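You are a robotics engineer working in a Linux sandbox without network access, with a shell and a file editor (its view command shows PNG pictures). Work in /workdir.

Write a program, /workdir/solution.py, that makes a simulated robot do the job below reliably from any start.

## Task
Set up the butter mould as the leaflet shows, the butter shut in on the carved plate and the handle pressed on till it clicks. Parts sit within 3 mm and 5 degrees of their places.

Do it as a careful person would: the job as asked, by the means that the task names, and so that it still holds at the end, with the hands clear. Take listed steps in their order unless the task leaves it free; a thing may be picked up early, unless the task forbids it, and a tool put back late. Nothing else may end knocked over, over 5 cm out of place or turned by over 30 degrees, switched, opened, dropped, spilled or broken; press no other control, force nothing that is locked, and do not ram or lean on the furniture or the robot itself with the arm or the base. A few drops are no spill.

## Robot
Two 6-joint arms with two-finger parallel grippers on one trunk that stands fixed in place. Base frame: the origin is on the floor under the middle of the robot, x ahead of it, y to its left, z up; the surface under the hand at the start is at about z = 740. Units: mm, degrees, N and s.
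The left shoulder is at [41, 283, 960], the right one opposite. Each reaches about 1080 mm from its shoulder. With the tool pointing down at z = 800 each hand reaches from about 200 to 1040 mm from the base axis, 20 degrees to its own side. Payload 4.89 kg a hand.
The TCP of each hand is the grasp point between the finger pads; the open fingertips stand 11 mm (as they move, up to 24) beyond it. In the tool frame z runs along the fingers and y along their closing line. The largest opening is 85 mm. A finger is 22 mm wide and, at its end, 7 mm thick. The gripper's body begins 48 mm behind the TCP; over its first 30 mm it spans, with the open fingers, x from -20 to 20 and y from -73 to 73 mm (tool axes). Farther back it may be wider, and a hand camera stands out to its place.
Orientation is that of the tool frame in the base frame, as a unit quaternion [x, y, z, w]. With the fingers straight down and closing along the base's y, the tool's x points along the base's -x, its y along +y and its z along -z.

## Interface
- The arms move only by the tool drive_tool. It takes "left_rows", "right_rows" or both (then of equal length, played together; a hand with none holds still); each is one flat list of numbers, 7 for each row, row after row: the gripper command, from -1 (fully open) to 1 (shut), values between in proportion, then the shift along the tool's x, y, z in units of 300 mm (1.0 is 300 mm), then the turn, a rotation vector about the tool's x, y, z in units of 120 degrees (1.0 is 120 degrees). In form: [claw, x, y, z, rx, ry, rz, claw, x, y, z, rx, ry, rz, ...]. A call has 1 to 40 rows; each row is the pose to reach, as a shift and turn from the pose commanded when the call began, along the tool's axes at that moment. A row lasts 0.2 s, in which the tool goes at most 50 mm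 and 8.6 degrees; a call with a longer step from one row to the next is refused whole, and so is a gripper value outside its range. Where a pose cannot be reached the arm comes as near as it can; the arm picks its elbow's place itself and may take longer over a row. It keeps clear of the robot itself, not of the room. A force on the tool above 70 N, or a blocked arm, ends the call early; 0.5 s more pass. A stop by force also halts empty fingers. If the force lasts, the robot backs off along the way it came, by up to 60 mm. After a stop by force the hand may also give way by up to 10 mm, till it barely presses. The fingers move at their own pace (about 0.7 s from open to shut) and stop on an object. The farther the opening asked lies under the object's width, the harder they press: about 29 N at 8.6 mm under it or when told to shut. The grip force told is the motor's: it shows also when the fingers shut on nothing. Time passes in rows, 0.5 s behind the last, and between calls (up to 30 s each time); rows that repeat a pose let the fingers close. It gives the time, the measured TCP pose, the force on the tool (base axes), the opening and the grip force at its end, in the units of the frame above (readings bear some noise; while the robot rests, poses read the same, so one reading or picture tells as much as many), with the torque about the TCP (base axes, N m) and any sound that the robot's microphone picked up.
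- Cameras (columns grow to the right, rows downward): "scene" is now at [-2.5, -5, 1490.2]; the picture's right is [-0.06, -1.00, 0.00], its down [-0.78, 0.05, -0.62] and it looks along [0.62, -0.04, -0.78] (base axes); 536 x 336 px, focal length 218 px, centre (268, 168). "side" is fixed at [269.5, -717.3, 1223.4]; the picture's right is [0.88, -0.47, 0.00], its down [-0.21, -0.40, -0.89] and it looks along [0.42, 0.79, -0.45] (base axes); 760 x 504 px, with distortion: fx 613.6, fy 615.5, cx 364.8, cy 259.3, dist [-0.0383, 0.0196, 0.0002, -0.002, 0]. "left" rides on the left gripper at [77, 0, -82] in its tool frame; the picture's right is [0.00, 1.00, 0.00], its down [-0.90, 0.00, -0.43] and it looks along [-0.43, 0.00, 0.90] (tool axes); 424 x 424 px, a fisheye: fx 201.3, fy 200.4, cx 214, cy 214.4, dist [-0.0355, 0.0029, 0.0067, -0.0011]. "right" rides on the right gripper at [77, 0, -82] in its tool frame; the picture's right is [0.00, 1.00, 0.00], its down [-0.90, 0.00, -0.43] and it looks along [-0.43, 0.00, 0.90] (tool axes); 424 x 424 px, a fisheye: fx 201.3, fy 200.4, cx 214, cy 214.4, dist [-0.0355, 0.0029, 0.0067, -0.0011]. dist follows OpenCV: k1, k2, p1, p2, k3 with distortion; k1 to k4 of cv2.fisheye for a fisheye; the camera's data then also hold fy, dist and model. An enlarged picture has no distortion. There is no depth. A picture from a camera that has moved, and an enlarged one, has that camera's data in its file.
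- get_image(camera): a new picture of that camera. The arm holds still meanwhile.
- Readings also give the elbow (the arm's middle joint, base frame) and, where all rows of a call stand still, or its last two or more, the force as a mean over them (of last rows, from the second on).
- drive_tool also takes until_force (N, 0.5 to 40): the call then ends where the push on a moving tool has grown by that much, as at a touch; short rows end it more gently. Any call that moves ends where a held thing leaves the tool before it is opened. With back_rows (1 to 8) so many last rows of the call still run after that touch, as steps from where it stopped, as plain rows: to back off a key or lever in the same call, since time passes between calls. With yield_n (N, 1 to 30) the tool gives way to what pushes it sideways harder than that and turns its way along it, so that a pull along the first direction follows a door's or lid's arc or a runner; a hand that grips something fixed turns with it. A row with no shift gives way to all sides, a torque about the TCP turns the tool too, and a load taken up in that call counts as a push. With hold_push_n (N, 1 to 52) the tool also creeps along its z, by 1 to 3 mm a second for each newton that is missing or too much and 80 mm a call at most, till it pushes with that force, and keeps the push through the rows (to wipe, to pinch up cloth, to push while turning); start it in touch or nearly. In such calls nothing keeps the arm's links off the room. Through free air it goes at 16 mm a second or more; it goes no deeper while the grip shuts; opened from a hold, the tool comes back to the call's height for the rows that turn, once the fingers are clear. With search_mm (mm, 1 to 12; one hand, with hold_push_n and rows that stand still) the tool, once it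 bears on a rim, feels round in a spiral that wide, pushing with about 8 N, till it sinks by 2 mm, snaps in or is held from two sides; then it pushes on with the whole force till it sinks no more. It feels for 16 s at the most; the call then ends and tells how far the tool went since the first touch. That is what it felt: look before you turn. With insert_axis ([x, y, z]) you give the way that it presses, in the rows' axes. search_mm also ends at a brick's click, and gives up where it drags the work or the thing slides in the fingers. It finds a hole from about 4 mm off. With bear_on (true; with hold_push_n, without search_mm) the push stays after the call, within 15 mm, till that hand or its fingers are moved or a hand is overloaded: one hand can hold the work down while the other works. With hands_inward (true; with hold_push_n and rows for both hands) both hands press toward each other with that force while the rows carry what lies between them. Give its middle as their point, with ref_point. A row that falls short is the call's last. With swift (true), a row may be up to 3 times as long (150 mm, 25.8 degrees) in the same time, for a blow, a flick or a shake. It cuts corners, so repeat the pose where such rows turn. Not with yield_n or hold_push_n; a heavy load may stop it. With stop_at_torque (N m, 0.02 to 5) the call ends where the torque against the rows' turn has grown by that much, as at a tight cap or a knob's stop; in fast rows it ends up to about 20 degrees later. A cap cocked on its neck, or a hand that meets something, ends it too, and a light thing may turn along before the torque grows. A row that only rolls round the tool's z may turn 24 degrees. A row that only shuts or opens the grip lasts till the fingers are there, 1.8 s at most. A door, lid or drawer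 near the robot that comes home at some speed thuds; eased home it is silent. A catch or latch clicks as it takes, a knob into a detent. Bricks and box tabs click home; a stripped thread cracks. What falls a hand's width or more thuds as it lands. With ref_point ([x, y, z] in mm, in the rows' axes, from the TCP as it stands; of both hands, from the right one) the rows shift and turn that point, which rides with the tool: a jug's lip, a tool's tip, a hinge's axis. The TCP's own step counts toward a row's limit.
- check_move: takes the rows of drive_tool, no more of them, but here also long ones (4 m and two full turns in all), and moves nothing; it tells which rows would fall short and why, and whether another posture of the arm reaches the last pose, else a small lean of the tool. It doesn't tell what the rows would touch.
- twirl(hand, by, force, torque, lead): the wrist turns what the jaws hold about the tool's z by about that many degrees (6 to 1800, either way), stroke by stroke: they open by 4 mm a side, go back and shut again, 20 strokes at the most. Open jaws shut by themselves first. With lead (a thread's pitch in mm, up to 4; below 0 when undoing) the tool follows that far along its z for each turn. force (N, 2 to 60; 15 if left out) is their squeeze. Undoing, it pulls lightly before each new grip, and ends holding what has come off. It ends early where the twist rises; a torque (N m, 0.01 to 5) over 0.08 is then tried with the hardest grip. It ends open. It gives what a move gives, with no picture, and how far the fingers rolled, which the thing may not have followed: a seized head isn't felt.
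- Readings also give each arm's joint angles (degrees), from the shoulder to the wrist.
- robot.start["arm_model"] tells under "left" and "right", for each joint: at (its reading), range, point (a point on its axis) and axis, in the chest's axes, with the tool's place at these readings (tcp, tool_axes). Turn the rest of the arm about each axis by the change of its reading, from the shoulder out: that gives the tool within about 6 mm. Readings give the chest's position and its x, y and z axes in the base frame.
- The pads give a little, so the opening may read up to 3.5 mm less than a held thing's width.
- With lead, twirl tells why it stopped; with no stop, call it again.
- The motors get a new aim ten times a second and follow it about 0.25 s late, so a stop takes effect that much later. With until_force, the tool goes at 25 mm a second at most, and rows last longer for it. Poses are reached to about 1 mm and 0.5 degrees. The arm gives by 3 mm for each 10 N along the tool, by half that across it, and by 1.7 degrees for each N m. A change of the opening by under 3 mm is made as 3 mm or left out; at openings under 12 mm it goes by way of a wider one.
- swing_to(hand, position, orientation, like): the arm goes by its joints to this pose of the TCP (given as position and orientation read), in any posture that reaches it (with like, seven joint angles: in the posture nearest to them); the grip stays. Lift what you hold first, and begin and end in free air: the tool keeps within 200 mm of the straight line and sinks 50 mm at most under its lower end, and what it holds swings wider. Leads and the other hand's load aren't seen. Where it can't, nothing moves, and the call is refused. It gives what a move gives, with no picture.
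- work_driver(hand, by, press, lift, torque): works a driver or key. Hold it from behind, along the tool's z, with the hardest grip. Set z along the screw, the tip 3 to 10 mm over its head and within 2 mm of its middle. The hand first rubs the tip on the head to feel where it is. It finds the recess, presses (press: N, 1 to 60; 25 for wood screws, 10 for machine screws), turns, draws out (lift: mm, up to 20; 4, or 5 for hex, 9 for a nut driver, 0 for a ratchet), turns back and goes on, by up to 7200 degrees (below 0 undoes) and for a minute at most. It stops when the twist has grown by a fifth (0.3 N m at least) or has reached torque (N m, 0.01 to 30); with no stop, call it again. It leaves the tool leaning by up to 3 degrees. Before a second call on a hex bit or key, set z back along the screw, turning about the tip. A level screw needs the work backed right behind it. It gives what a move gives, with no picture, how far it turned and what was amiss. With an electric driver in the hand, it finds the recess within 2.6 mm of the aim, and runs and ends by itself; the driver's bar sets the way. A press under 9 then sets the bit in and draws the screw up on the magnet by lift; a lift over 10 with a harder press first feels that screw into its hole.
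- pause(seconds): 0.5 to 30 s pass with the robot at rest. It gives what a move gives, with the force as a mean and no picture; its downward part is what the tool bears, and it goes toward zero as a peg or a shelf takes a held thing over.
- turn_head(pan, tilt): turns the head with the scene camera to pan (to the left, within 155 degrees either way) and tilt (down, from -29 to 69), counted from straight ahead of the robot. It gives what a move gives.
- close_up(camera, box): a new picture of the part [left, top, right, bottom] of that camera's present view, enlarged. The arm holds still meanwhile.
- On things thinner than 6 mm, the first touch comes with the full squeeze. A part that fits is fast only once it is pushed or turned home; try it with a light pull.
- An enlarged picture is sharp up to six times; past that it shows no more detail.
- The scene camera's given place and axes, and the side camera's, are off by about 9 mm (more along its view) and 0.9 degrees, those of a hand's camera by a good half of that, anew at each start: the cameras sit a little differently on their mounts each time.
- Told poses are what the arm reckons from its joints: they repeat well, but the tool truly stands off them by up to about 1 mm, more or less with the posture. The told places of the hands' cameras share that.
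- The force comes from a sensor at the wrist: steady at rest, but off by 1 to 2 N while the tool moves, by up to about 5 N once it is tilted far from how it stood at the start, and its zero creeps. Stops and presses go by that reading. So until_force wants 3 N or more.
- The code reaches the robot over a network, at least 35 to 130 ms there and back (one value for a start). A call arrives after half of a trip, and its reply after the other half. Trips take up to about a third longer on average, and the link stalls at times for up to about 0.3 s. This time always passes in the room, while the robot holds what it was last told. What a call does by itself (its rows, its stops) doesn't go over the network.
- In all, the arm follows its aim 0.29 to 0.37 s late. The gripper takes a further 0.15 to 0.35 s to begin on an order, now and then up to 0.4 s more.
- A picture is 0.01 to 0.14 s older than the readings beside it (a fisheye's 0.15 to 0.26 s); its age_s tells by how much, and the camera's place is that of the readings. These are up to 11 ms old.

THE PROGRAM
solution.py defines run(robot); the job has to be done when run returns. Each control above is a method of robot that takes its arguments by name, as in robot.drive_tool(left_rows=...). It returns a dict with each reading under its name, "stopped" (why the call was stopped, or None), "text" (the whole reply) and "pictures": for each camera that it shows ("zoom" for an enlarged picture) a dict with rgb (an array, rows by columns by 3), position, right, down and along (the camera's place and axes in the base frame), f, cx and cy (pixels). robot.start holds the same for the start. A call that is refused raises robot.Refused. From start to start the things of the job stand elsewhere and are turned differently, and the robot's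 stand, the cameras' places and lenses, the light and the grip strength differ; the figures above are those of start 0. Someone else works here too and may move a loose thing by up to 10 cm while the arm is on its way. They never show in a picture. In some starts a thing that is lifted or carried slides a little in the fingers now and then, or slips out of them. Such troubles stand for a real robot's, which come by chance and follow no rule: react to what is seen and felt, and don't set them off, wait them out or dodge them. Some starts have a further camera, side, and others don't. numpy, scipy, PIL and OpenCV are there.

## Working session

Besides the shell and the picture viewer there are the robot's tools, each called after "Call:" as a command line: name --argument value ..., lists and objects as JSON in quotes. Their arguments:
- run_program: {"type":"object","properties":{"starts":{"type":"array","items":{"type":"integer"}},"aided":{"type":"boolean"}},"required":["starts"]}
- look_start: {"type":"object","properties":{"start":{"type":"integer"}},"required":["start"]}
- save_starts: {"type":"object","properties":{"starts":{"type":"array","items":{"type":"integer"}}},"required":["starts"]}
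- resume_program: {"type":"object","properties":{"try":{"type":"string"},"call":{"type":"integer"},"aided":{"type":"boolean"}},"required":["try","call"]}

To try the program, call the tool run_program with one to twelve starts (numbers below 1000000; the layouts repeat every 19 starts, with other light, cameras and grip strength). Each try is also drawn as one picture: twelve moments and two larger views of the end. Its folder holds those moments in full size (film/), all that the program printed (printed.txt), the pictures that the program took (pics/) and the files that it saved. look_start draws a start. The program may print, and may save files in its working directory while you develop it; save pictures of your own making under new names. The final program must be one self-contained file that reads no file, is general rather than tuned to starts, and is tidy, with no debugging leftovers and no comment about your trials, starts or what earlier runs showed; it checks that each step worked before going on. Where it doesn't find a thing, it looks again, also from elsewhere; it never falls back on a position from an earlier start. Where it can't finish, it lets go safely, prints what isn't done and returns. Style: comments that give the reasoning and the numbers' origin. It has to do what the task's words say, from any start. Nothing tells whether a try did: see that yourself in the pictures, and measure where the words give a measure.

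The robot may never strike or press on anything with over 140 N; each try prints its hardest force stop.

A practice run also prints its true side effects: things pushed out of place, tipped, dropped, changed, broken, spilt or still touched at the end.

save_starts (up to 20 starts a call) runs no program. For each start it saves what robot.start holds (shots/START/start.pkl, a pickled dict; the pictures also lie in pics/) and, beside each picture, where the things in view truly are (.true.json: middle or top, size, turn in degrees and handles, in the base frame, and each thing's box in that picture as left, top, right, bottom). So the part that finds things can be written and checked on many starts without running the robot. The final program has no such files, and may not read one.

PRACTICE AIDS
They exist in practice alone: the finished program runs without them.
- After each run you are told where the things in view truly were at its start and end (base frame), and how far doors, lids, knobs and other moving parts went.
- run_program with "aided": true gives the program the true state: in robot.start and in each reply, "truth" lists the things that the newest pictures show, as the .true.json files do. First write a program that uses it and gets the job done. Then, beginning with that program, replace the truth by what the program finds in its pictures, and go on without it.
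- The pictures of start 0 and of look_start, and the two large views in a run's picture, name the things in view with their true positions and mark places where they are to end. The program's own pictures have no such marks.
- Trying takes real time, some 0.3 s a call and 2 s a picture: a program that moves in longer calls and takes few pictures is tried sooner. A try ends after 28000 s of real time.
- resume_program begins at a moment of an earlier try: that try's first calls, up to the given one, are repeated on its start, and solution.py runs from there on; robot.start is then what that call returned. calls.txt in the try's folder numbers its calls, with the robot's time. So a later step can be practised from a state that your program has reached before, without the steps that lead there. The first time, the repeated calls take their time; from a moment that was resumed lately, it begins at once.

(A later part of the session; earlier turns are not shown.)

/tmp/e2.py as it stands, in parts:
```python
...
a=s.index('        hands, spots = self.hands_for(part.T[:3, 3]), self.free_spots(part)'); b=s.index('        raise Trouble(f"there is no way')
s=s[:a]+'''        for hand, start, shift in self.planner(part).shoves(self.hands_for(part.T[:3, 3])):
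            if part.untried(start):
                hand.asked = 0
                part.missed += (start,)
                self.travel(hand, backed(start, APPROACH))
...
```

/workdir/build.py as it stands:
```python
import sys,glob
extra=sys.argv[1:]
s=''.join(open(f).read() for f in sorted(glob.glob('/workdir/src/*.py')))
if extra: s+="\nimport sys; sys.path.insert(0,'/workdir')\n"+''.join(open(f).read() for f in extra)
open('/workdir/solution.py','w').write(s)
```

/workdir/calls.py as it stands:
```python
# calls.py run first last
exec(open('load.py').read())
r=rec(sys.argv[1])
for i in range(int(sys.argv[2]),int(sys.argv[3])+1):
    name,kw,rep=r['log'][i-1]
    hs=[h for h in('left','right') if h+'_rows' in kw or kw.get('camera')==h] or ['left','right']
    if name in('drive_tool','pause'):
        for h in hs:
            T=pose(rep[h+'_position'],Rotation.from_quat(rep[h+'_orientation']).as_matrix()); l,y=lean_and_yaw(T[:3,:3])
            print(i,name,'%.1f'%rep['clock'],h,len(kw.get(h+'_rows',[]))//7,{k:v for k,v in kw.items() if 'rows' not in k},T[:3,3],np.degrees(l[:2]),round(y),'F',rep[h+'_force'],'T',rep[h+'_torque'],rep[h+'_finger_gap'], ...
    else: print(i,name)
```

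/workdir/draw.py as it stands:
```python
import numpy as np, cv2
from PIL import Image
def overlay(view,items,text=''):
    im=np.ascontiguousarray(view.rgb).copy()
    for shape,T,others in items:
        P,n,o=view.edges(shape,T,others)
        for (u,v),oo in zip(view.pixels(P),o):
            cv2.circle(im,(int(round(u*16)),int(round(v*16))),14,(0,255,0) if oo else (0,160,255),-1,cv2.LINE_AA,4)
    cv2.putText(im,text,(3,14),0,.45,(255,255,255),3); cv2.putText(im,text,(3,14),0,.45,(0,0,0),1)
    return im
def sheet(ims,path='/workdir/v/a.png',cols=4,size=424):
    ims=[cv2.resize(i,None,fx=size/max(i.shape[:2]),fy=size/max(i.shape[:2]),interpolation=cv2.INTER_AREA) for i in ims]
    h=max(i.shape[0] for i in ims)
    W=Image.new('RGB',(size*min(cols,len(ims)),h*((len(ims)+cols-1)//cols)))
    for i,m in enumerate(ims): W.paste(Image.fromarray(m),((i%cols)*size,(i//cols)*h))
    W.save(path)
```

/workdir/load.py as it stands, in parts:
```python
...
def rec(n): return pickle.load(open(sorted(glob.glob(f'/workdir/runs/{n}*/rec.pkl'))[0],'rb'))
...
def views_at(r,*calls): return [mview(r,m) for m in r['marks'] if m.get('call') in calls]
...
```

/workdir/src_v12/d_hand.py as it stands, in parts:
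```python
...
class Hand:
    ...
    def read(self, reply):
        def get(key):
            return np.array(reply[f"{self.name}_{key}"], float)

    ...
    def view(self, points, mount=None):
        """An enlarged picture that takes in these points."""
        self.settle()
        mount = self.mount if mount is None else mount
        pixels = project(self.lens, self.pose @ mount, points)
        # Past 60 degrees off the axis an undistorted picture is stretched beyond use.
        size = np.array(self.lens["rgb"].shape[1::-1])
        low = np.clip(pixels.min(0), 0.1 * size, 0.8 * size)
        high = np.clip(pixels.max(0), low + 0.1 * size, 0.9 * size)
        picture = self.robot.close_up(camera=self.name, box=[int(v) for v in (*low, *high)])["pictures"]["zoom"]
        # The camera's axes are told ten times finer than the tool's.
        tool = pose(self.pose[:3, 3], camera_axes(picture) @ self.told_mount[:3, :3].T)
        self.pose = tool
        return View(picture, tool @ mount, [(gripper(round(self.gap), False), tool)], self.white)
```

Call:
run_program --starts '[3024,3025,3026,3027,3028,3029]'

```text
start 3024: the program ran to its end; ended at 607 s after 315 calls; force stops 0; side effects: none; picture: runs/067_start3024/film.png
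truly, at the start (base frame, mm): carved plate middle [761.0, -299.0, 761.0], turned -34.0 degrees; long mould side middle [745.0, 150.0, 786.0], turned -90.0 degrees; short mould end middle [870.0, 150.0, 780.0], turned -90.0 degrees; long mould side middle [805.0, 150.0, 786.0], turned -90.0 degrees; short mould end middle [930.0, 150.0, 780.0], turned -90.0 degrees; cold butter pat middle [638.0, -160.0, 757.0], turned 104.0 degrees; mould presser middle [947.0, -268.0, 771.0], turned 120.0 degrees; presser handle middle [963.0, -173.0, 773.0], turned 47.0 degrees; grooved marble slab middle [785.0, -50.0, 765.0], turned -90.0 degrees; butter board middle [835.0, -50.0, 752.0], turned -90.0 degrees
truly, at the end (base frame, mm): carved plate middle [785.0, -50.0, 779.0], turned -90.0 degrees; long mould side middle [756.0, -51.0, 800.0], turned -90.0 degrees; short mould end middle [785.0, -101.0, 806.0], turned 0.0 degrees; long mould side middle [814.0, -51.0, 800.0], turned -90.0 degrees; short mould end middle [785.0, 0.0, 806.0], turned 180.0 degrees; cold butter pat middle [786.0, -50.0, 805.0], turned 90.0 degrees; mould presser middle [786.0, -50.0, 841.0], turned 90.0 degrees; presser handle middle [786.0, -50.0, 865.0], turned 39.0 degrees
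truly, parts that move: linen top drawer slides from 0 (shut) to 230 (open) mm: 0 at the start, 0 to 0 on the way, 0 at the end
Looking again, as the presser is no longer where it was.
The mould is set up and the handle has clicked.

start 3025: the program ran to its end; ended at 692 s after 359 calls; force stops 0; side effects: none; picture: runs/067_start3025/film.png
truly, at the start (base frame, mm): carved plate middle [754.0, -50.0, 761.0], turned 12.0 degrees; long mould side middle [695.0, 300.0, 786.0], turned -90.0 degrees; short mould end middle [820.0, 300.0, 780.0], turned -90.0 degrees; long mould side middle [755.0, 300.0, 786.0], turned -90.0 degrees; short mould end middle [880.0, 300.0, 780.0], turned -90.0 degrees; cold butter pat middle [608.0, -107.0, 764.0], turned -74.0 degrees; mould presser middle [857.0, 22.0, 771.0], turned -90.0 degrees; presser handle middle [949.0, 205.0, 761.0], turned -137.0 degrees; grooved marble slab middle [735.0, 100.0, 765.0], turned -90.0 degrees; butter board middle [785.0, 100.0, 752.0], turned -90.0 degrees
truly, at the end (base frame, mm): carved plate middle [735.0, 100.0, 779.0], turned 90.0 degrees; long mould side middle [706.0, 99.0, 800.0], turned -90.0 degrees; short mould end middle [735.0, 49.0, 806.0], turned 0.0 degrees; long mould side middle [764.0, 99.0, 800.0], turned -90.0 degrees; short mould end middle [735.0, 150.0, 806.0], turned 0.0 degrees; cold butter pat middle [734.0, 99.0, 805.0], turned -90.0 degrees; mould presser middle [735.0, 100.0, 841.0], turned -90.0 degrees; presser handle middle [735.0, 100.0, 865.0], turned -127.0 degrees
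truly, parts that move: linen top drawer slides from 0 (shut) to 230 (open) mm: 0 at the start, 0 to 0 on the way, 0 at the end
Looking again, as the carved plate slipped out of the fingers.
Looking again, as the carved plate is no longer where it was.
Looking again, as the handle slipped out of the fingers.
The mould is set up and the handle has clicked.

start 3026: the program ran to its end; ended at 722 s after 358 calls; force stops 0; side effects: none; picture: runs/067_start3026/film.png
truly, at the start (base frame, mm): carved plate middle [658.0, -115.0, 761.0], turned 96.0 degrees; long mould side middle [695.0, 300.0, 786.0], turned -90.0 degrees; short mould end middle [820.0, 300.0, 780.0], turned -90.0 degrees; long mould side middle [755.0, 300.0, 786.0], turned -90.0 degrees; short mould end middle [880.0, 300.0, 780.0], turned -90.0 degrees; cold butter pat middle [948.0, -132.0, 764.0], turned 89.0 degrees; mould presser middle [854.0, -35.0, 771.0], turned -106.0 degrees; presser handle middle [855.0, 131.0, 773.0], turned -27.0 degrees; grooved marble slab middle [735.0, 100.0, 765.0], turned -90.0 degrees; butter board middle [785.0, 100.0, 752.0], turned -90.0 degrees
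truly, at the end (base frame, mm): carved plate middle [735.0, 99.0, 779.0], turned 90.0 degrees; long mould side middle [706.0, 99.0, 800.0], turned -90.0 degrees; short mould end middle [735.0, 49.0, 806.0], turned 0.0 degrees; long mould side middle [764.0, 99.0, 800.0], turned -90.0 degrees; short mould end middle [735.0, 150.0, 806.0], turned 180.0 degrees; cold butter pat middle [735.0, 100.0, 805.0], turned -90.0 degrees; mould presser middle [735.0, 98.0, 841.0], turned -90.0 degrees; presser handle middle [735.0, 98.0, 865.0], turned -29.0 degrees
truly, parts that move: linen top drawer slides from 0 (shut) to 230 (open) mm: 0 at the start, 0 to 0 on the way, 0 at the end; linen second drawer slides from 0 (shut) to 230 (open) mm: -0 at the start, -0 to -0 on the way, -0 at the end
Looking again, as the carved plate slipped out of the fingers.
Looking again, as the butter slipped out of the fingers.
Looking again, as the slab is not where it was.
The mould is set up and the handle has clicked.

start 3027: the program ran to its end; ended at 557 s after 293 calls; force stops 0; side effects: none; picture: runs/067_start3027/film.png
truly, at the start (base frame, mm): carved plate middle [607.0, -226.0, 761.0], turned -52.0 degrees; long mould side middle [645.0, 250.0, 786.0], turned -90.0 degrees; short mould end middle [770.0, 250.0, 780.0], turned -90.0 degrees; long mould side middle [705.0, 250.0, 786.0], turned -90.0 degrees; short mould end middle [830.0, 250.0, 780.0], turned -90.0 degrees; cold butter pat middle [715.0, -135.0, 769.0], turned -90.0 degrees; mould presser middle [833.0, -40.0, 771.0], turned -98.0 degrees; presser handle middle [829.0, 50.0, 773.0], turned 12.0 degrees; grooved marble slab middle [685.0, 50.0, 765.0], turned -90.0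 degrees; butter board middle [735.0, 50.0, 752.0], turned -90.0 degrees
truly, at the end (base frame, mm): carved plate middle [685.0, 50.0, 779.0], turned -90.0 degrees; long mould side middle [656.0, 49.0, 800.0], turned -90.0 degrees; short mould end middle [686.0, -1.0, 806.0], turned 0.0 degrees; long mould side middle [714.0, 50.0, 800.0], turned -90.0 degrees; short mould end middle [686.0, 100.0, 806.0], turned 0.0 degrees; cold butter pat middle [686.0, 51.0, 805.0], turned -90.0 degrees; mould presser middle [686.0, 50.0, 841.0], turned -90.0 degrees; presser handle middle [686.0, 50.0, 865.0], turned 14.0 degrees
truly, parts that move: linen top drawer slides from 0 (shut) to 230 (open) mm: 0 at the start, 0 to 0 on the way, 0 at the end
The mould is set up and the handle has clicked.

start 3028: the program ran to its end; ended at 533 s after 294 calls; force stops 0; side effects: none; picture: runs/067_start3028/film.png
truly, at the start (base frame, mm): carved plate middle [749.0, -22.0, 761.0], turned 99.0 degrees; long mould side middle [595.0, 150.0, 786.0], turned -90.0 degrees; short mould end middle [720.0, 150.0, 780.0], turned -90.0 degrees; long mould side middle [655.0, 150.0, 786.0], turned -90.0 degrees; short mould end middle [780.0, 150.0, 780.0], turned -90.0 degrees; cold butter pat middle [492.0, -209.0, 757.0], turned 94.0 degrees; mould presser middle [560.0, -327.0, 771.0], turned 50.0 degrees; presser handle middle [665.0, -235.0, 773.0], turned -34.0 degrees; grooved marble slab middle [635.0, -50.0, 765.0], turned -90.0 degrees; butter board middle [685.0, -50.0, 752.0], turned -90.0 degrees
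truly, at the end (base frame, mm): carved plate middle [635.0, -50.0, 779.0], turned 90.0 degrees; long mould side middle [606.0, -50.0, 800.0], turned -90.0 degrees; short mould end middle [635.0, -101.0, 806.0], turned 0.0 degrees; long mould side middle [664.0, -50.0, 800.0], turned -90.0 degrees; short mould end middle [635.0, 0.0, 806.0], turned 0.0 degrees; cold butter pat middle [635.0, -50.0, 805.0], turned 90.0 degrees; mould presser middle [635.0, -50.0, 841.0], turned 90.0 degrees; presser handle middle [635.0, -50.0, 865.0], turned -42.0 degrees
truly, parts that move: linen top drawer slides from 0 (shut) to 230 (open) mm: 0 at the start, 0 to 0 on the way, 0 at the end
The mould is set up and the handle has clicked.

start 3029: the program ran to its end; ended at 666 s after 335 calls; force stops 0; side effects: none; picture: runs/067_start3029/film.png
truly, at the start (base frame, mm): carved plate middle [602.0, -255.0, 761.0], turned 137.0 degrees; long mould side middle [645.0, 150.0, 786.0], turned -90.0 degrees; short mould end middle [770.0, 150.0, 780.0], turned -90.0 degrees; long mould side middle [705.0, 150.0, 786.0], turned -90.0 degrees; short mould end middle [830.0, 150.0, 780.0], turned -90.0 degrees; cold butter pat middle [828.0, -104.0, 769.0], turned 53.0 degrees; mould presser middle [821.0, 31.0, 771.0], turned -166.0 degrees; presser handle middle [908.0, -224.0, 757.0], turned -104.0 degrees; grooved marble slab middle [685.0, -50.0, 765.0], turned -90.0 degrees; butter board middle [735.0, -50.0, 752.0], turned -90.0 degrees
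truly, at the end (base frame, mm): carved plate middle [685.0, -50.0, 779.0], turned 90.0 degrees; long mould side middle [656.0, -50.0, 800.0], turned -90.0 degrees; short mould end middle [685.0, -101.0, 806.0], turned 0.0 degrees; long mould side middle [714.0, -50.0, 800.0], turned -90.0 degrees; short mould end middle [685.0, 0.0, 806.0], turned -180.0 degrees; cold butter pat middle [686.0, -49.0, 805.0], turned 90.0 degrees; mould presser middle [686.0, -51.0, 841.0], turned -90.0 degrees; presser handle middle [686.0, -51.0, 865.0], turned -162.0 degrees
truly, parts that move: linen top drawer slides from 0 (shut) to 230 (open) mm: 0 at the start, 0 to 0 on the way, 0 at the end
Looking again, as the fingers did not close on the carved plate as they should.
The mould is set up and the handle has clicked.
```

```bash
cd /workdir && cat > pics.py <<'E'
# pics.py RUN first last : contact sheet of a try's zooms by call number
import glob,sys,cv2,numpy as np
d='runs/'+sys.argv[1]
fs=sorted(glob.glob(d+'/pics/*_zoom.png'))
calls=[l.split() for l in open(d+'/calls.txt')]
cu=[int(c[0]) for c in calls if c[3]=='close_up']
m=dict(zip(cu,fs)); ims=[]
for c in [c for c in cu if int(sys.argv[2])<=c<=int(sys.argv[3])]:
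    im=cv2.imread(m[c]); h,w=im.shape[:2]; s=200/max(h,w)
    im=cv2.resize(im,(int(w*s),int(h*s)),interpolation=cv2.INTER_AREA); o=np.zeros((200,200,3),np.uint8); o[:im.shape[0],:im.shape[1]]=im
    cv2.putText(o,str(c),(3,15),0,0.55,(0,255,255),2); ims.append(o)
while len(ims)%7: ims.append(np.zeros((200,200,3),np.uint8))
cv2.imwrite('v/a.png',np.vstack([np.hstack(ims[i:i+7]) for i in range(0,len(ims),7)]))
E
python3 pics.py 066_start3022 216 268
```

```text
(no output)
```

View /workdir/v/a.png

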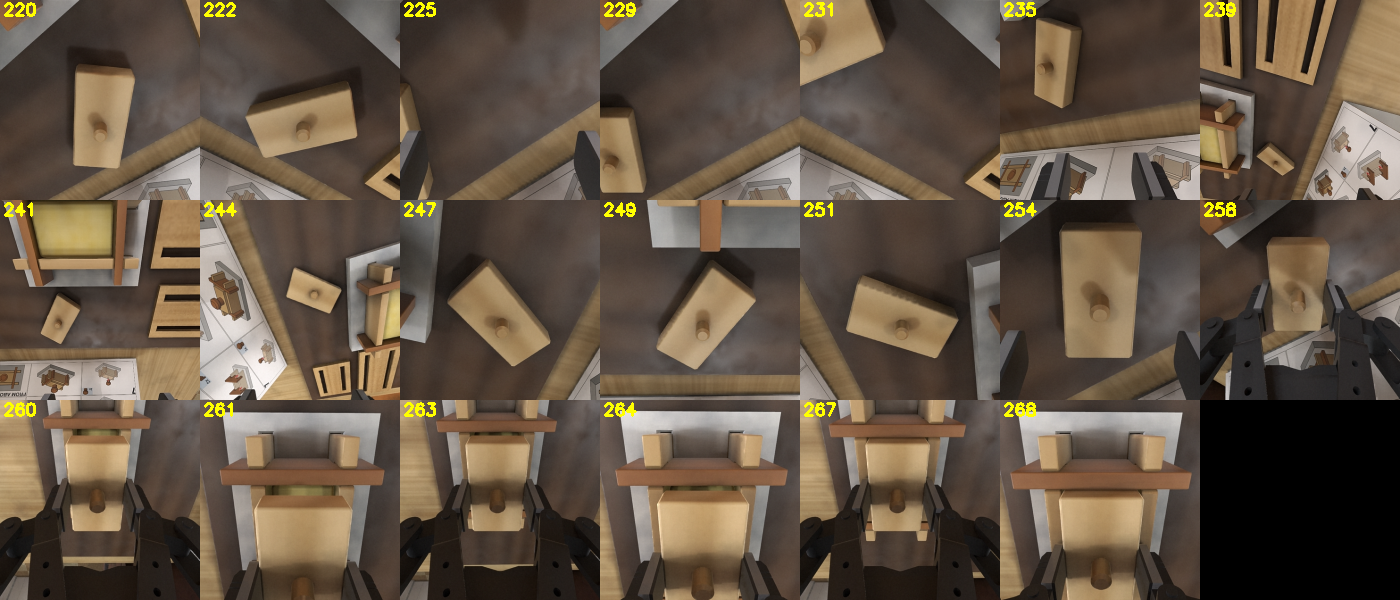

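```bash
cd /workdir; for s in 3026 3025 3024; do tail -22 runs/067_start$s/calls.txt | tr '\n' ';'; echo; echo; done; python3 pics.py 067_start3026 285 358
```

```text
337 670.5 s drive_tool;338 673.0 s drive_tool;339 674.0 s pause;340 675.7 s drive_tool;341 677.2 s drive_tool;342 680.9 s drive_tool;343 681.0 s close_up;344 685.4 s drive_tool;345 686.9 s drive_tool;346 688.4 s drive_tool;347 689.9 s drive_tool;348 692.9 s drive_tool;349 698.0 s drive_tool;350 699.9 s drive_tool;351 703.1 s drive_tool;352 708.3 s drive_tool;353 710.2 s drive_tool;354 713.3 s drive_tool;355 713.4 s close_up;356 716.9 s drive_tool;357 717.0 s close_up;358 721.9 s drive_tool;

338 639.7 s drive_tool;339 642.1 s drive_tool;340 643.2 s pause;341 644.9 s drive_tool;342 646.4 s drive_tool;343 650.1 s drive_tool;344 650.2 s close_up;345 654.6 s drive_tool;346 655.7 s drive_tool;347 657.0 s drive_tool;348 658.5 s drive_tool;349 661.6 s drive_tool;350 666.7 s drive_tool;351 668.6 s drive_tool;352 671.8 s drive_tool;353 677.0 s drive_tool;354 678.9 s drive_tool;355 683.8 s drive_tool;356 683.9 s close_up;357 687.4 s drive_tool;358 687.5 s close_up;359 692.2 s drive_tool;

294 555.8 s drive_tool;295 558.3 s drive_tool;296 559.3 s pause;297 561.0 s drive_tool;298 562.5 s drive_tool;299 566.2 s drive_tool;300 566.3 s close_up;301 570.7 s drive_tool;302 572.0 s drive_tool;303 573.3 s drive_tool;304 574.8 s drive_tool;305 577.9 s drive_tool;306 583.0 s drive_tool;307 584.9 s drive_tool;308 588.2 s drive_tool;309 593.3 s drive_tool;310 595.2 s drive_tool;311 598.3 s drive_tool;312 598.4 s close_up;313 601.9 s drive_tool;314 602.0 s close_up;315 607.3 s drive_tool;
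```

View /workdir/v/a.png

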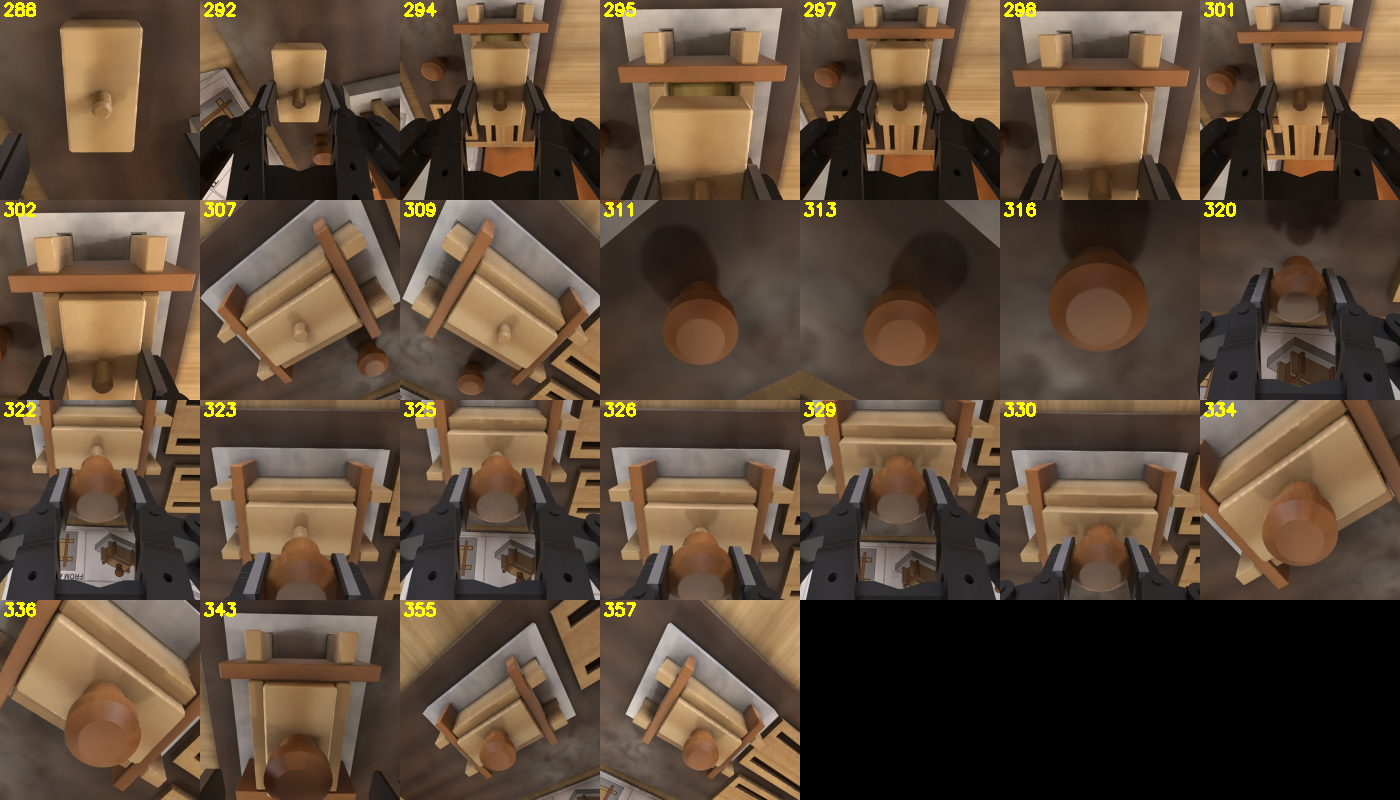

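```bash
cd /workdir && python3 build.py devrun.py
```

```text
(no output)
```

Call:
run_program --starts '[3022,3026,3029]'

```text
start 3022: the program ran to its end; ended at 708 s after 351 calls; force stops 0; side effects: none; picture: runs/068_start3022/film.png
truly, at the start (base frame, mm): carved plate middle [553.0, 89.0, 751.0], turned 39.0 degrees; long mould side middle [645.0, 150.0, 786.0], turned -90.0 degrees; short mould end middle [770.0, 150.0, 780.0], turned -90.0 degrees; long mould side middle [705.0, 150.0, 786.0], turned -90.0 degrees; short mould end middle [830.0, 150.0, 780.0], turned -90.0 degrees; cold butter pat middle [656.0, -331.0, 769.0], turned -169.0 degrees; mould presser middle [829.0, -15.0, 771.0], turned -40.0 degrees; presser handle middle [459.0, -44.0, 757.0], turned 108.0 degrees; grooved marble slab middle [685.0, -50.0, 765.0], turned -90.0 degrees; butter board middle [735.0, -50.0, 752.0], turned -90.0 degrees
truly, at the end (base frame, mm): carved plate middle [685.0, -50.0, 779.0], turned 90.0 degrees; long mould side middle [656.0, -51.0, 800.0], turned -90.0 degrees; short mould end middle [685.0, -101.0, 806.0], turned 0.0 degrees; long mould side middle [714.0, -51.0, 800.0], turned -90.0 degrees; short mould end middle [685.0, 0.0, 806.0], turned 0.0 degrees; cold butter pat middle [686.0, -50.0, 805.0], turned -90.0 degrees; mould presser middle [685.0, -50.0, 841.0], turned -90.0 degrees; presser handle middle [685.0, -50.0, 865.0], turned 125.0 degrees
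truly, parts that move: linen top drawer slides from 0 (shut) to 230 (open) mm: 0 at the start, 0 to 0 on the way, 0 at the end; linen second drawer slides from 0 (shut) to 230 (open) mm: -0 at the start, -0 to -0 on the way, -0 at the end
Looking again, as the fingers did not close on the butter as they should.
Looking again, as the butter slipped out of the fingers.
The mould is set up and the handle has clicked.

start 3026: the program ran to its end; ended at 804 s after 371 calls; force stops 0; side effects: none; picture: runs/068_start3026/film.png
truly, at the start (base frame, mm): carved plate middle [658.0, -115.0, 761.0], turned 96.0 degrees; long mould side middle [695.0, 300.0, 786.0], turned -90.0 degrees; short mould end middle [820.0, 300.0, 780.0], turned -90.0 degrees; long mould side middle [755.0, 300.0, 786.0], turned -90.0 degrees; short mould end middle [880.0, 300.0, 780.0], turned -90.0 degrees; cold butter pat middle [948.0, -132.0, 764.0], turned 89.0 degrees; mould presser middle [854.0, -35.0, 771.0], turned -106.0 degrees; presser handle middle [855.0, 131.0, 773.0], turned -27.0 degrees; grooved marble slab middle [735.0, 100.0, 765.0], turned -90.0 degrees; butter board middle [785.0, 100.0, 752.0], turned -90.0 degrees
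truly, at the end (base frame, mm): carved plate middle [735.0, 100.0, 779.0], turned 90.0 degrees; long mould side middle [706.0, 99.0, 800.0], turned -90.0 degrees; short mould end middle [735.0, 49.0, 806.0], turned 0.0 degrees; long mould side middle [764.0, 99.0, 800.0], turned -90.0 degrees; short mould end middle [735.0, 150.0, 806.0], turned 0.0 degrees; cold butter pat middle [734.0, 100.0, 805.0], turned 90.0 degrees; mould presser middle [735.0, 100.0, 841.0], turned -90.0 degrees; presser handle middle [735.0, 100.0, 865.0], turned -23.0 degrees
truly, parts that move: linen top drawer slides from 0 (shut) to 230 (open) mm: 0 at the start, 0 to 0 on the way, 0 at the end; linen second drawer slides from 0 (shut) to 230 (open) mm: -0 at the start, -0 to -0 on the way, -0 at the end
Looking again, as the long side slipped out of the fingers.
Looking again, as the butter slipped out of the fingers.
The mould is set up and the handle has clicked.

start 3029: the program ran to its end; ended at 620 s after 311 calls; force stops 0; side effects: none; picture: runs/068_start3029/film.png
truly, at the start (base frame, mm): carved plate middle [602.0, -255.0, 761.0], turned 137.0 degrees; long mould side middle [645.0, 150.0, 786.0], turned -90.0 degrees; short mould end middle [770.0, 150.0, 780.0], turned -90.0 degrees; long mould side middle [705.0, 150.0, 786.0], turned -90.0 degrees; short mould end middle [830.0, 150.0, 780.0], turned -90.0 degrees; cold butter pat middle [828.0, -104.0, 769.0], turned 53.0 degrees; mould presser middle [821.0, 31.0, 771.0], turned -166.0 degrees; presser handle middle [908.0, -224.0, 757.0], turned -104.0 degrees; grooved marble slab middle [685.0, -50.0, 765.0], turned -90.0 degrees; butter board middle [735.0, -50.0, 752.0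], turned -90.0 degrees
truly, at the end (base frame, mm): carved plate middle [686.0, -50.0, 779.0], turned 90.0 degrees; long mould side middle [656.0, -51.0, 800.0], turned -90.0 degrees; short mould end middle [685.0, -101.0, 806.0], turned 0.0 degrees; long mould side middle [714.0, -51.0, 800.0], turned -90.0 degrees; short mould end middle [685.0, 0.0, 806.0], turned 0.0 degrees; cold butter pat middle [685.0, -51.0, 805.0], turned 90.0 degrees; mould presser middle [686.0, -50.0, 841.0], turned -90.0 degrees; presser handle middle [686.0, -50.0, 865.0], turned -173.0 degrees
truly, parts that move: linen top drawer slides from 0 (shut) to 230 (open) mm: 0 at the start, 0 to 0 on the way, 0 at the end
The mould is set up and the handle has clicked.
```

```bash
cd /workdir && for s in 3026 3022; do echo == $s; a=$(grep -n "astray" runs/068_start$s/log.txt | head -1 | cut -d: -f1); b=$(grep -n "square_up" runs/068_start$s/log.txt | head -1 | cut -d: -f1); sed -n "$((a+1)),${b}p" runs/068_start$s/log.txt | grep -v sight_slab | cut -c1-260; done
```

```text
== 3026
205   422 search butter[947.1 -132.8 763.6 28.4 0.6 89.4] cpu 14
205   422 inspect butter True [947.1 -132.8 763.6 28.4 0.6 89.4] {'sup': 0.83, 'col': 0.84, 'rgb': '0.05 0.09 -0.50 -0.27 -0.04 0.18'} cpu 15
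206   422 plan right seat=False up=[-0.01  0.48  0.88] roll=0 w=53 open=77 lean=10 yaw=-90 held=[0.0 -0.0 16.2 -143.0 -6.0 0.0] cpu 7
   [214] stopped in row 2 (right hand): the held thing left the tool
   [215] stopped in row 4 (right hand): the held thing left the tool
216   464 pick_up TROUBLE the butter slipped out of the fingers {'sup': 1.0, 'col': 0.99, 'rgb': '0.05 0.09 -0.52 -0.37 -0.15 0.20'}
218   467 recover  cpu 0
226   487 search butter[949.5 -138.8 761.8 -154.6 -0.1 90.7] cpu 15
232   511 inspect butter True [949.1 -138.5 763.0 -153.1 0.1 90.6] {'sup': 0.95, 'col': 0.94, 'rgb': '0.05 0.08 -0.46 -0.32 -0.02 0.12'} cpu 1
233   511 plan right seat=False up=[-0.   -0.45 -0.89] roll=0 w=53 open=77 lean=12 yaw=-89 held=[0.0 0.0 18.2 37.0 -6.0 0.0] cpu 4
241   531 sight_load held [0.3 0.7 20.3 36.6 -8.1 -0.5] [950.2 -138.5 789.6 -154.0 3.0 90.4] {'col': 0.79, 'sup': 0.87, 'rgb': '0.07 0.18 -0.63 -0.41 -1.06 0.09'} F -2.0 sq 2.5 cpu 1
241   531 pick_up gap 51.3 2.5 N cpu 1
244   540 sight_load held [0.2 0.8 20.4 36.3 -8.3 -0.6] [535.4 -131.3 788.7 -153.5 0.1 179.6] {'col': 0.98, 'sup': 0.9, 'rgb': '0.08 0.11 -0.53 -0.42 -0.30 0.03'} F -2.2 sq 2.6 cpu 1
247   546 set_down  cpu 3
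253   558 search butter[531.9 -140.4 756.8 -2.1 1.8 -0.2] cpu 14
259   585 inspect butter True [531.9 -139.7 756.2 -1.8 0.7 0.3] {'sup': 0.83, 'col': 0.91, 'rgb': '0.07 0.09 -0.53 -0.40 -0.01 0.15'} cpu 1
260   585 plan right seat=True up=[0. 0. 1.] roll=0 w=45 open=69 lean=2 yaw=0 held=[-0.0 0.0 23.7 180.0 0.0 180.0] cpu 1
268   600 sight_load held [-0.3 0.2 25.3 -179.4 2.0 -179.7] [531.5 -138.7 784.4 -0.9 -1.2 0.1] {'col': 0.94, 'sup': 1.0, 'rgb': '0.05 0.07 -0.46 -0.31 -0.14 0.02'} F -1.6 sq 3.1 cpu 1
268   600 pick_up gap 43.7 3.1 N cpu 1
270   606 sight_load held [-0.2 0.3 25.4 -179.3 2.4 -179.7] seat[-1.1 0.3 69.2 0.2 -0.2 -180.0] {'col': 0.79, 'sup': 0.98, 'rgb': '0.09 0.17 -0.56 -0.45 -0.79 -0.02'} F -0.9 sq 2.5 cpu 1
273   609 sight_load held [-0.2 0.3 25.3 -179.1 2.3 -179.8] seat[0.8 -0.1 52.1 0.4 -0.1 -179.8] {'col': 0.78, 'sup': 1.0, 'rgb': '0.08 0.18 -0.54 -0.43 -0.88 0.03'} F -0.6 sq 2.5 cpu 1
277   614 sight_load held [-0.1 0.3 25.2 -178.8 2.1 -179.8] seat[0.5 -0.3 28.2 0.1 -0.0 -179.8] {'col': 0.71, 'sup': 1.0, 'rgb': '0.08 0.21 -0.54 -0.23 -1.05 -0.04'} F -0.6 sq 2.5 cpu 1
280   618 insert  cpu 2
287   633 inspect butter True seat[2.2 4.3 1.1 0.2 0.1 -179.9] {'sup': 0.71} cpu 1
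293   645 square_up left cpu 0
== 3022
184   350 inspect butter True [656.2 -331.0 769.7 -0.9 0.2 10.7] {'sup': 0.91, 'col': 0.96, 'rgb': '0.06 0.09 -0.51 -0.36 -0.07 0.05'} cpu 1
185   350 plan right seat=True up=[0. 0. 1.] roll=0 w=45 open=69 lean=1 yaw=11 held=[-0.0 0.0 23.7 180.0 0.0 180.0] cpu 3
193   366 sight_load held [-0.7 0.2 24.5 -179.8 1.1 -179.9] [656.4 -331.0 798.9 -0.2 -0.9 10.4] {'col': 0.63, 'sup': 1.0, 'rgb': '0.03 0.09 -0.49 -0.23 -0.29 -0.04'} F -1.4 sq 3.0 cpu 1
193   366 pick_up gap 43.8 3.0 N cpu 1
195   372 sight_load held [-0.7 0.3 24.5 -179.7 1.0 -180.0] seat[0.1 0.6 68.3 -0.2 0.1 0.1] {'col': 0.8, 'sup': 0.98, 'rgb': '0.08 0.17 -0.54 -0.44 -0.72 0.07'} F -1.4 sq 2.7 cpu 1
198   375 sight_load held [-0.7 0.3 24.4 -179.6 0.9 180.0] seat[0.4 0.1 52.1 -0.1 0.2 0.2] {'col': 0.72, 'sup': 1.0, 'rgb': '0.08 0.20 -0.53 -0.41 -0.77 0.04'} F -1.2 sq 3.2 cpu 1
202   380 sight_load held [-0.7 0.3 24.3 -179.6 0.6 180.0] seat[0.0 -0.1 28.0 0.4 0.5 0.2] {'col': 0.75, 'sup': 1.0, 'rgb': '0.08 0.20 -0.56 -0.44 -0.80 0.01'} F -1.1 sq 3.0 cpu 1
205   383 insert  cpu 2
212   397 search butter[684.5 -48.4 814.4 179.3 -12.3 91.0] cpu 10
212   397 inspect butter True seat[1.7 0.9 8.4 179.3 -12.3 1.0] {'sup': 0.77} cpu 11
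213   397 plan right seat=True up=[-0. -0. -1.] roll=0 w=45 open=69 lean=1 yaw=-89 held=[-36.0 0.0 43.7 0.0 12.0 0.0] cpu 17
223   443 pick_up TROUBLE the fingers did not close on the butter as they should {'sup': 0.86, 'col': 0.9, 'rgb': '0.09 0.13 -0.55 -0.44 -0.30 -0.02'}
225   446 recover  cpu 0
231   456 inspect butter True seat[2.2 0.7 8.5 179.7 -11.3 0.6] {'sup': 1.0} cpu 1
232   456 plan right seat=False up=[ 0.  0. -1.] roll=-16 w=45 open=85 lean=25 yaw=-87 held=[-9.0 -0.0 39.5 18.3 28.7 9.0] cpu 23
261   526 pick_up TROUBLE the butter slipped out of the fingers {'sup': 0.79, 'col': 0.92, 'rgb': '0.09 0.12 -0.54 -0.44 -0.29 -0.04'}
263   529 recover  cpu 0
269   539 search butter[684.3 -46.5 813.8 -0.4 -5.5 90.5] cpu 12
269   539 inspect butter True seat[3.8 0.6 7.6 -0.4 -5.5 0.5] {'sup': 0.91} cpu 12
275   562 square_up right cpu 0
```

```bash
cd /workdir && python3 calls.py 068_start3022 199 263 | grep -v close_up | cut -c1-200; cat > t73.py <<'E'
exec(open('load.py').read())
r=rec('068_start3022')
cs=[m['call'] for m in r['marks'] if m.get('call') and 200<=m['call']<=275]
print(cs)
ims=[]
for c in cs:
    v=views_at(r,c)[0]; ims.append(overlay(v,[],str(c)))
sheet(ims,cols=5,size=300)
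E
python3 t73.py
```

```text
200 drive_tool 378.6 right 11 {'until_force': 4} [685.3 -50.3 858.3] [-0.97 -0.  ] 90 F [-0.2, -0.5, -1.4] T [0.08, -0.03, -0.01] 43.8 3.3 
201 pause 379.7 left 0 {'seconds': 0.5} [ 448.7  399.4 1099. ] [ 0.   -0.11] 0 F [0.7, 0.3, -0.1] T [-0.05, 0.07, 0.03] 85.0 0.0 
201 pause 379.7 right 0 {'seconds': 0.5} [685.3 -50.3 858.4] [-0.97 -0.  ] 90 F [-0.4, -0.3, -1.1] T [0.05, -0.06, -0.01] 43.8 3.0 
204 drive_tool 381.7 right 1 {} [685.3 -50.2 858.5] [-0.97 -0.  ] 90 F [-0.5, 0.2, -0.1] T [-0.03, -0.07, 0.0] 58.4 0.0 
205 drive_tool 383.1 right 4 {} [685.2 -49.3 908.4] [-0.89 -0.08] 90 F [-0.4, -0.1, -0.2] T [0.02, -0.06, -0.02] 58.4 0.2 
206 drive_tool 387.8 right 20 {} [686.1 -46.1 932.4] [-12.64  -3.42] -53 F [-0.1, -0.3, 0.0] T [0.03, -0.02, -0.01] 85.0 0.2 
207 drive_tool 389.7 right 6 {} [686.1 -45.6 935.6] [-14.5   -3.82] -75 F [-0.7, -0.3, -0.1] T [0.03, -0.09, 0.02] 85.0 0.1 
209 drive_tool 393.5 right 15 {} [681.3 -48.1 936.1] [  0.13 -14.93] 0 F [-0.4, -0.3, -0.1] T [0.03, -0.05, 0.01] 85.0 0.0 
211 drive_tool 397.2 right 15 {} [681.2 -53.  935.5] [14.32 -3.92] 75 F [-0.8, 0.2, -0.3] T [0.0, -0.12, -0.05] 85.0 0.1 
213 check_move
214 drive_tool 429.4 right 20 {} [682.4 -18.  912.2] [ 2.19 -1.06] -68 F [-0.4, 0.0, -0.5] T [0.01, -0.07, -0.02] 69.3 0.2 
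215 drive_tool 431.2 right 6 {} [682.9 -12.6 908.6] [ 0.33 -0.81] -89 F [-0.6, -0.4, 0.1] T [0.06, -0.1, 0.0] 69.3 0.0 
217 drive_tool 434.7 right 13 {'until_force': 8} [683.3 -12.6 858.1] [ 0.33 -0.81] -89 F [-0.7, -0.1, -0.1] T [0.03, -0.11, -0.01] 69.3 0.0 
218 drive_tool 435.9 right 1 {} [683.3 -12.5 858.1] [-0.16 -0.81] -89 F [-0.5, 0.1, -0.2] T [-0.01, -0.07, -0.01] 48.3 0.2 
219 drive_tool 437.4 right 1 {} [683.3 -12.5 858.1] [-0.16 -0.81] -89 F [-0.2, 0.1, -0.2] T [-0.02, -0.03, -0.01] 45.1 0.0 
220 drive_tool 438.9 right 1 {} [683.3 -12.5 858.1] [-0.16 -0.81] -89 F [-0.6, 0.2, -0.2] T [-0.03, -0.1, -0.01] 42.3 0.0 
221 drive_tool 440.3 right 1 {} [683.3 -12.5 858.1] [-0.16 -0.81] -89 F [-0.8, 0.0, -0.4] T [-0.01, -0.13, 0.0] 46.5 0.2 
222 drive_tool 441.8 right 1 {} [683.3 -12.5 858.1] [-0.16 -0.81] -89 F [-0.3, 0.1, -0.2] T [0.0, -0.05, -0.01] 43.0 0.0 
223 drive_tool 443.2 right 1 {} [683.3 -12.5 858.1] [-0.16 -0.81] -89 F [-0.6, 0.5, -0.4] T [-0.08, -0.09, -0.01] 39.9 0.0 
224 drive_tool 444.7 right 1 {} [683.3 -12.5 858.1] [-0.16 -0.81] -89 F [-0.3, 0.3, -0.4] T [-0.05, -0.05, 0.0] 54.2 0.0 
225 drive_tool 446.2 right 4 {} [682.7 -12.7 908.6] [-0.16 -0.81] -89 F [-0.3, -0.1, -0.5] T [0.03, -0.06, -0.01] 54.2 0.1 
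226 drive_tool 448.2 right 7 {} [686.5 -44.  944.5] [-14.34  -3.75] -75 F [-0.5, -0.1, 0.1] T [0.0, -0.07, 0.02] 85.0 0.0 
228 drive_tool 452.0 right 15 {} [680.8 -46.  944.4] [ -0.1  -15.06] 0 F [-0.8, -0.5, -0.1] T [0.07, -0.12, 0.0] 85.0 0.1 
230 drive_tool 455.8 right 15 {} [681.9 -52.  944.5] [14.68 -3.66] 75 F [-0.5, 0.1, -0.6] T [0.0, -0.08, -0.04] 85.0 0.0 
232 check_move
233 drive_tool 484.9 right 23 {} [660.4 -15.6 896.8] [-15.55 -15.87] -74 F [-0.2, -0.9, 0.2] T [0.1, -0.02, 0.04] 85.0 0.0 
234 drive_tool 486.6 right 5 {} [658.4 -12.1 892.3] [-18.27 -16.88] -87 F [-0.4, -1.0, 0.2] T [0.13, -0.04, 0.05] 85.0 0.0 
236 drive_tool 490.0 right 13 {'until_force': 8} [672.5 -28.  847.6] [-18.22 -16.96] -87 F [-0.4, -0.7, 0.6] T [0.09, -0.02, 0.04] 85.0 0.0 
237 drive_tool 491.3 right 1 {} [672.5 -28.  847.6] [-18.22 -16.96] -87 F [-0.2, -0.8, 0.7] T [0.1, -0.01, 0.05] 67.2 0.0 
238 drive_tool 492.7 right 1 {} [672.5 -28.  847.6] [-18.22 -16.96] -87 F [-0.2, -0.9, 0.4] T [0.11, -0.01, 0.04] 64.0 0.0 
239 drive_tool 494.2 right 1 {} [672.5 -28.  847.6] [-18.22 -16.96] -87 F [-0.3, -0.9, 0.5] T [0.11, -0.01, 0.05] 61.2 0.1 
240 drive_tool 495.6 right 1 {} [672.5 -28.  847.6] [-18.22 -16.96] -87 F [-0.3, -0.8, 0.7] T [0.11, 0.0, 0.04] 65.1 0.0 
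241 drive_tool 497.1 right 1 {} [672.5 -28.  847.6] [-18.22 -16.96] -87 F [-0.1, -0.9, 0.5] T [0.11, 0.01, 0.03] 61.9 0.1 
242 drive_tool 498.6 right 1 {} [672.5 -28.  847.6] [-18.22 -16.96] -87 F [0.1, -0.9, 0.6] T [0.11, 0.04, 0.03] 59.1 0.0 
243 drive_tool 500.0 right 1 {} [672.5 -28.  847.6] [-18.22 -16.96] -87 F [-0.6, -0.7, 0.4] T [0.09, -0.05, 0.05] 63.3 0.0 
244 drive_tool 501.5 right 1 {} [672.5 -28.  847.6] [-18.22 -16.96] -87 F [-0.2, -0.7, 0.6] T [0.09, 0.0, 0.04] 59.8 0.1 
245 drive_tool 502.9 right 1 {} [672.5 -28.  847.6] [-18.22 -16.96] -87 F [-0.2, -0.5, 0.2] T [0.06, -0.02, 0.02] 57.0 0.1 
246 drive_tool 504.4 right 1 {} [672.5 -28.  847.6] [-18.22 -16.96] -87 F [-0.1, -0.8, 0.2] T [0.1, -0.01, 0.04] 61.2 0.0 
247 drive_tool 505.9 right 1 {} [672.5 -28.  847.6] [-18.22 -16.96] -87 F [0.2, -0.7, 0.8] T [0.11, 0.07, 0.02] 58.1 0.0 
248 drive_tool 507.3 right 1 {} [672.5 -28.  847.6] [-18.22 -16.96] -87 F [-0.3, -0.8, 0.6] T [0.1, -0.01, 0.04] 55.3 0.0 
249 drive_tool 508.8 right 1 {} [672.5 -28.  847.6] [-18.22 -16.96] -87 F [0.0, -0.9, 0.6] T [0.11, 0.01, 0.04] 59.1 0.0 
250 drive_tool 510.2 right 1 {} [672.5 -28.  847.6] [-18.22 -16.96] -87 F [-0.1, -0.9, 0.2] T [0.1, 0.0, 0.04] 56.0 0.1 
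251 drive_tool 511.7 right 1 {} [672.5 -28.  847.6] [-18.22 -16.96] -87 F [-0.4, -1.0, 0.7] T [0.13, -0.01, 0.05] 53.2 0.0 
252 drive_tool 513.1 right 1 {} [672.5 -28.  847.6] [-18.22 -16.96] -87 F [-0.4, -1.1, 0.4] T [0.13, -0.03, 0.05] 57.0 0.0 
253 drive_tool 514.6 right 1 {} [672.5 -28.  847.6] [-18.22 -16.96] -87 F [-0.3, -1.2, 0.5] T [0.15, -0.02, 0.06] 53.9 0.0 
254 drive_tool 516.1 right 1 {} [672.3 -28.  847.6] [-18.22 -16.96] -87 F [-1.6, -0.5, 0.6] T [0.07, -0.02, 0.03] 51.1 0.4 
255 drive_tool 517.5 right 1 {} [672.3 -28.  847.6] [-18.22 -16.96] -87 F [-0.7, -0.6, 0.3] T [0.07, -0.08, 0.04] 55.6 0.0 
256 drive_tool 519.0 right 1 {} [672.3 -28.  847.7] [-18.22 -16.96] -87 F [-0.3, -0.6, 0.4] T [0.09, -0.02, 0.03] 52.5 0.0 
257 drive_tool 520.4 right 1 {} [671.8 -28.  847.9] [-18.15 -16.87] -87 F [-2.8, -1.4, 0.1] T [0.15, 0.03, 0.04] 50.0 1.3 
258 drive_tool 521.7 right 1 {} [672.9 -27.9 848. ] [-18.15 -16.87] -87 F [-0.8, -0.7, 0.3] T [0.08, -0.09, 0.05] 53.9 0.2 
259 drive_tool 523.1 right 1 {} [671.7 -27.9 847.6] [-18.15 -16.87] -87 F [-0.8, -0.2, 0.4] T [0.03, -0.06, 0.03] 51.1 0.4 
260 drive_tool 524.6 right 1 {} [671.2 -27.8 847.7] [-18.13 -16.71] -87 F [-3.1, -0.9, 0.8] T [0.11, 0.02, 0.02] 48.6 1.2 
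261 drive_tool 526.5 right 6 {} [672.  -28.1 877.7] [-18.2  -16.96] -87 F [-0.4, -0.5, -0.2] T [0.04, -0.08, 0.01] 47.9 0.1 
262 drive_tool 527.8 right 1 {} [672.  -28.1 877.7] [-18.2  -16.96] -87 F [0.0, -0.7, -0.5] T [0.05, -0.04, 0.01] 61.9 0.0 
263 drive_tool 529.2 right 4 {} [657.9 -12.3 922.8] [-18.2  -16.96] -87 F [-0.2, -0.9, 0.2] T [0.1, -0.02, 0.03] 61.9 0.1 
[202, 203, 208, 210, 212, 216, 227, 229, 231, 235, 265, 267, 269, 271]
```

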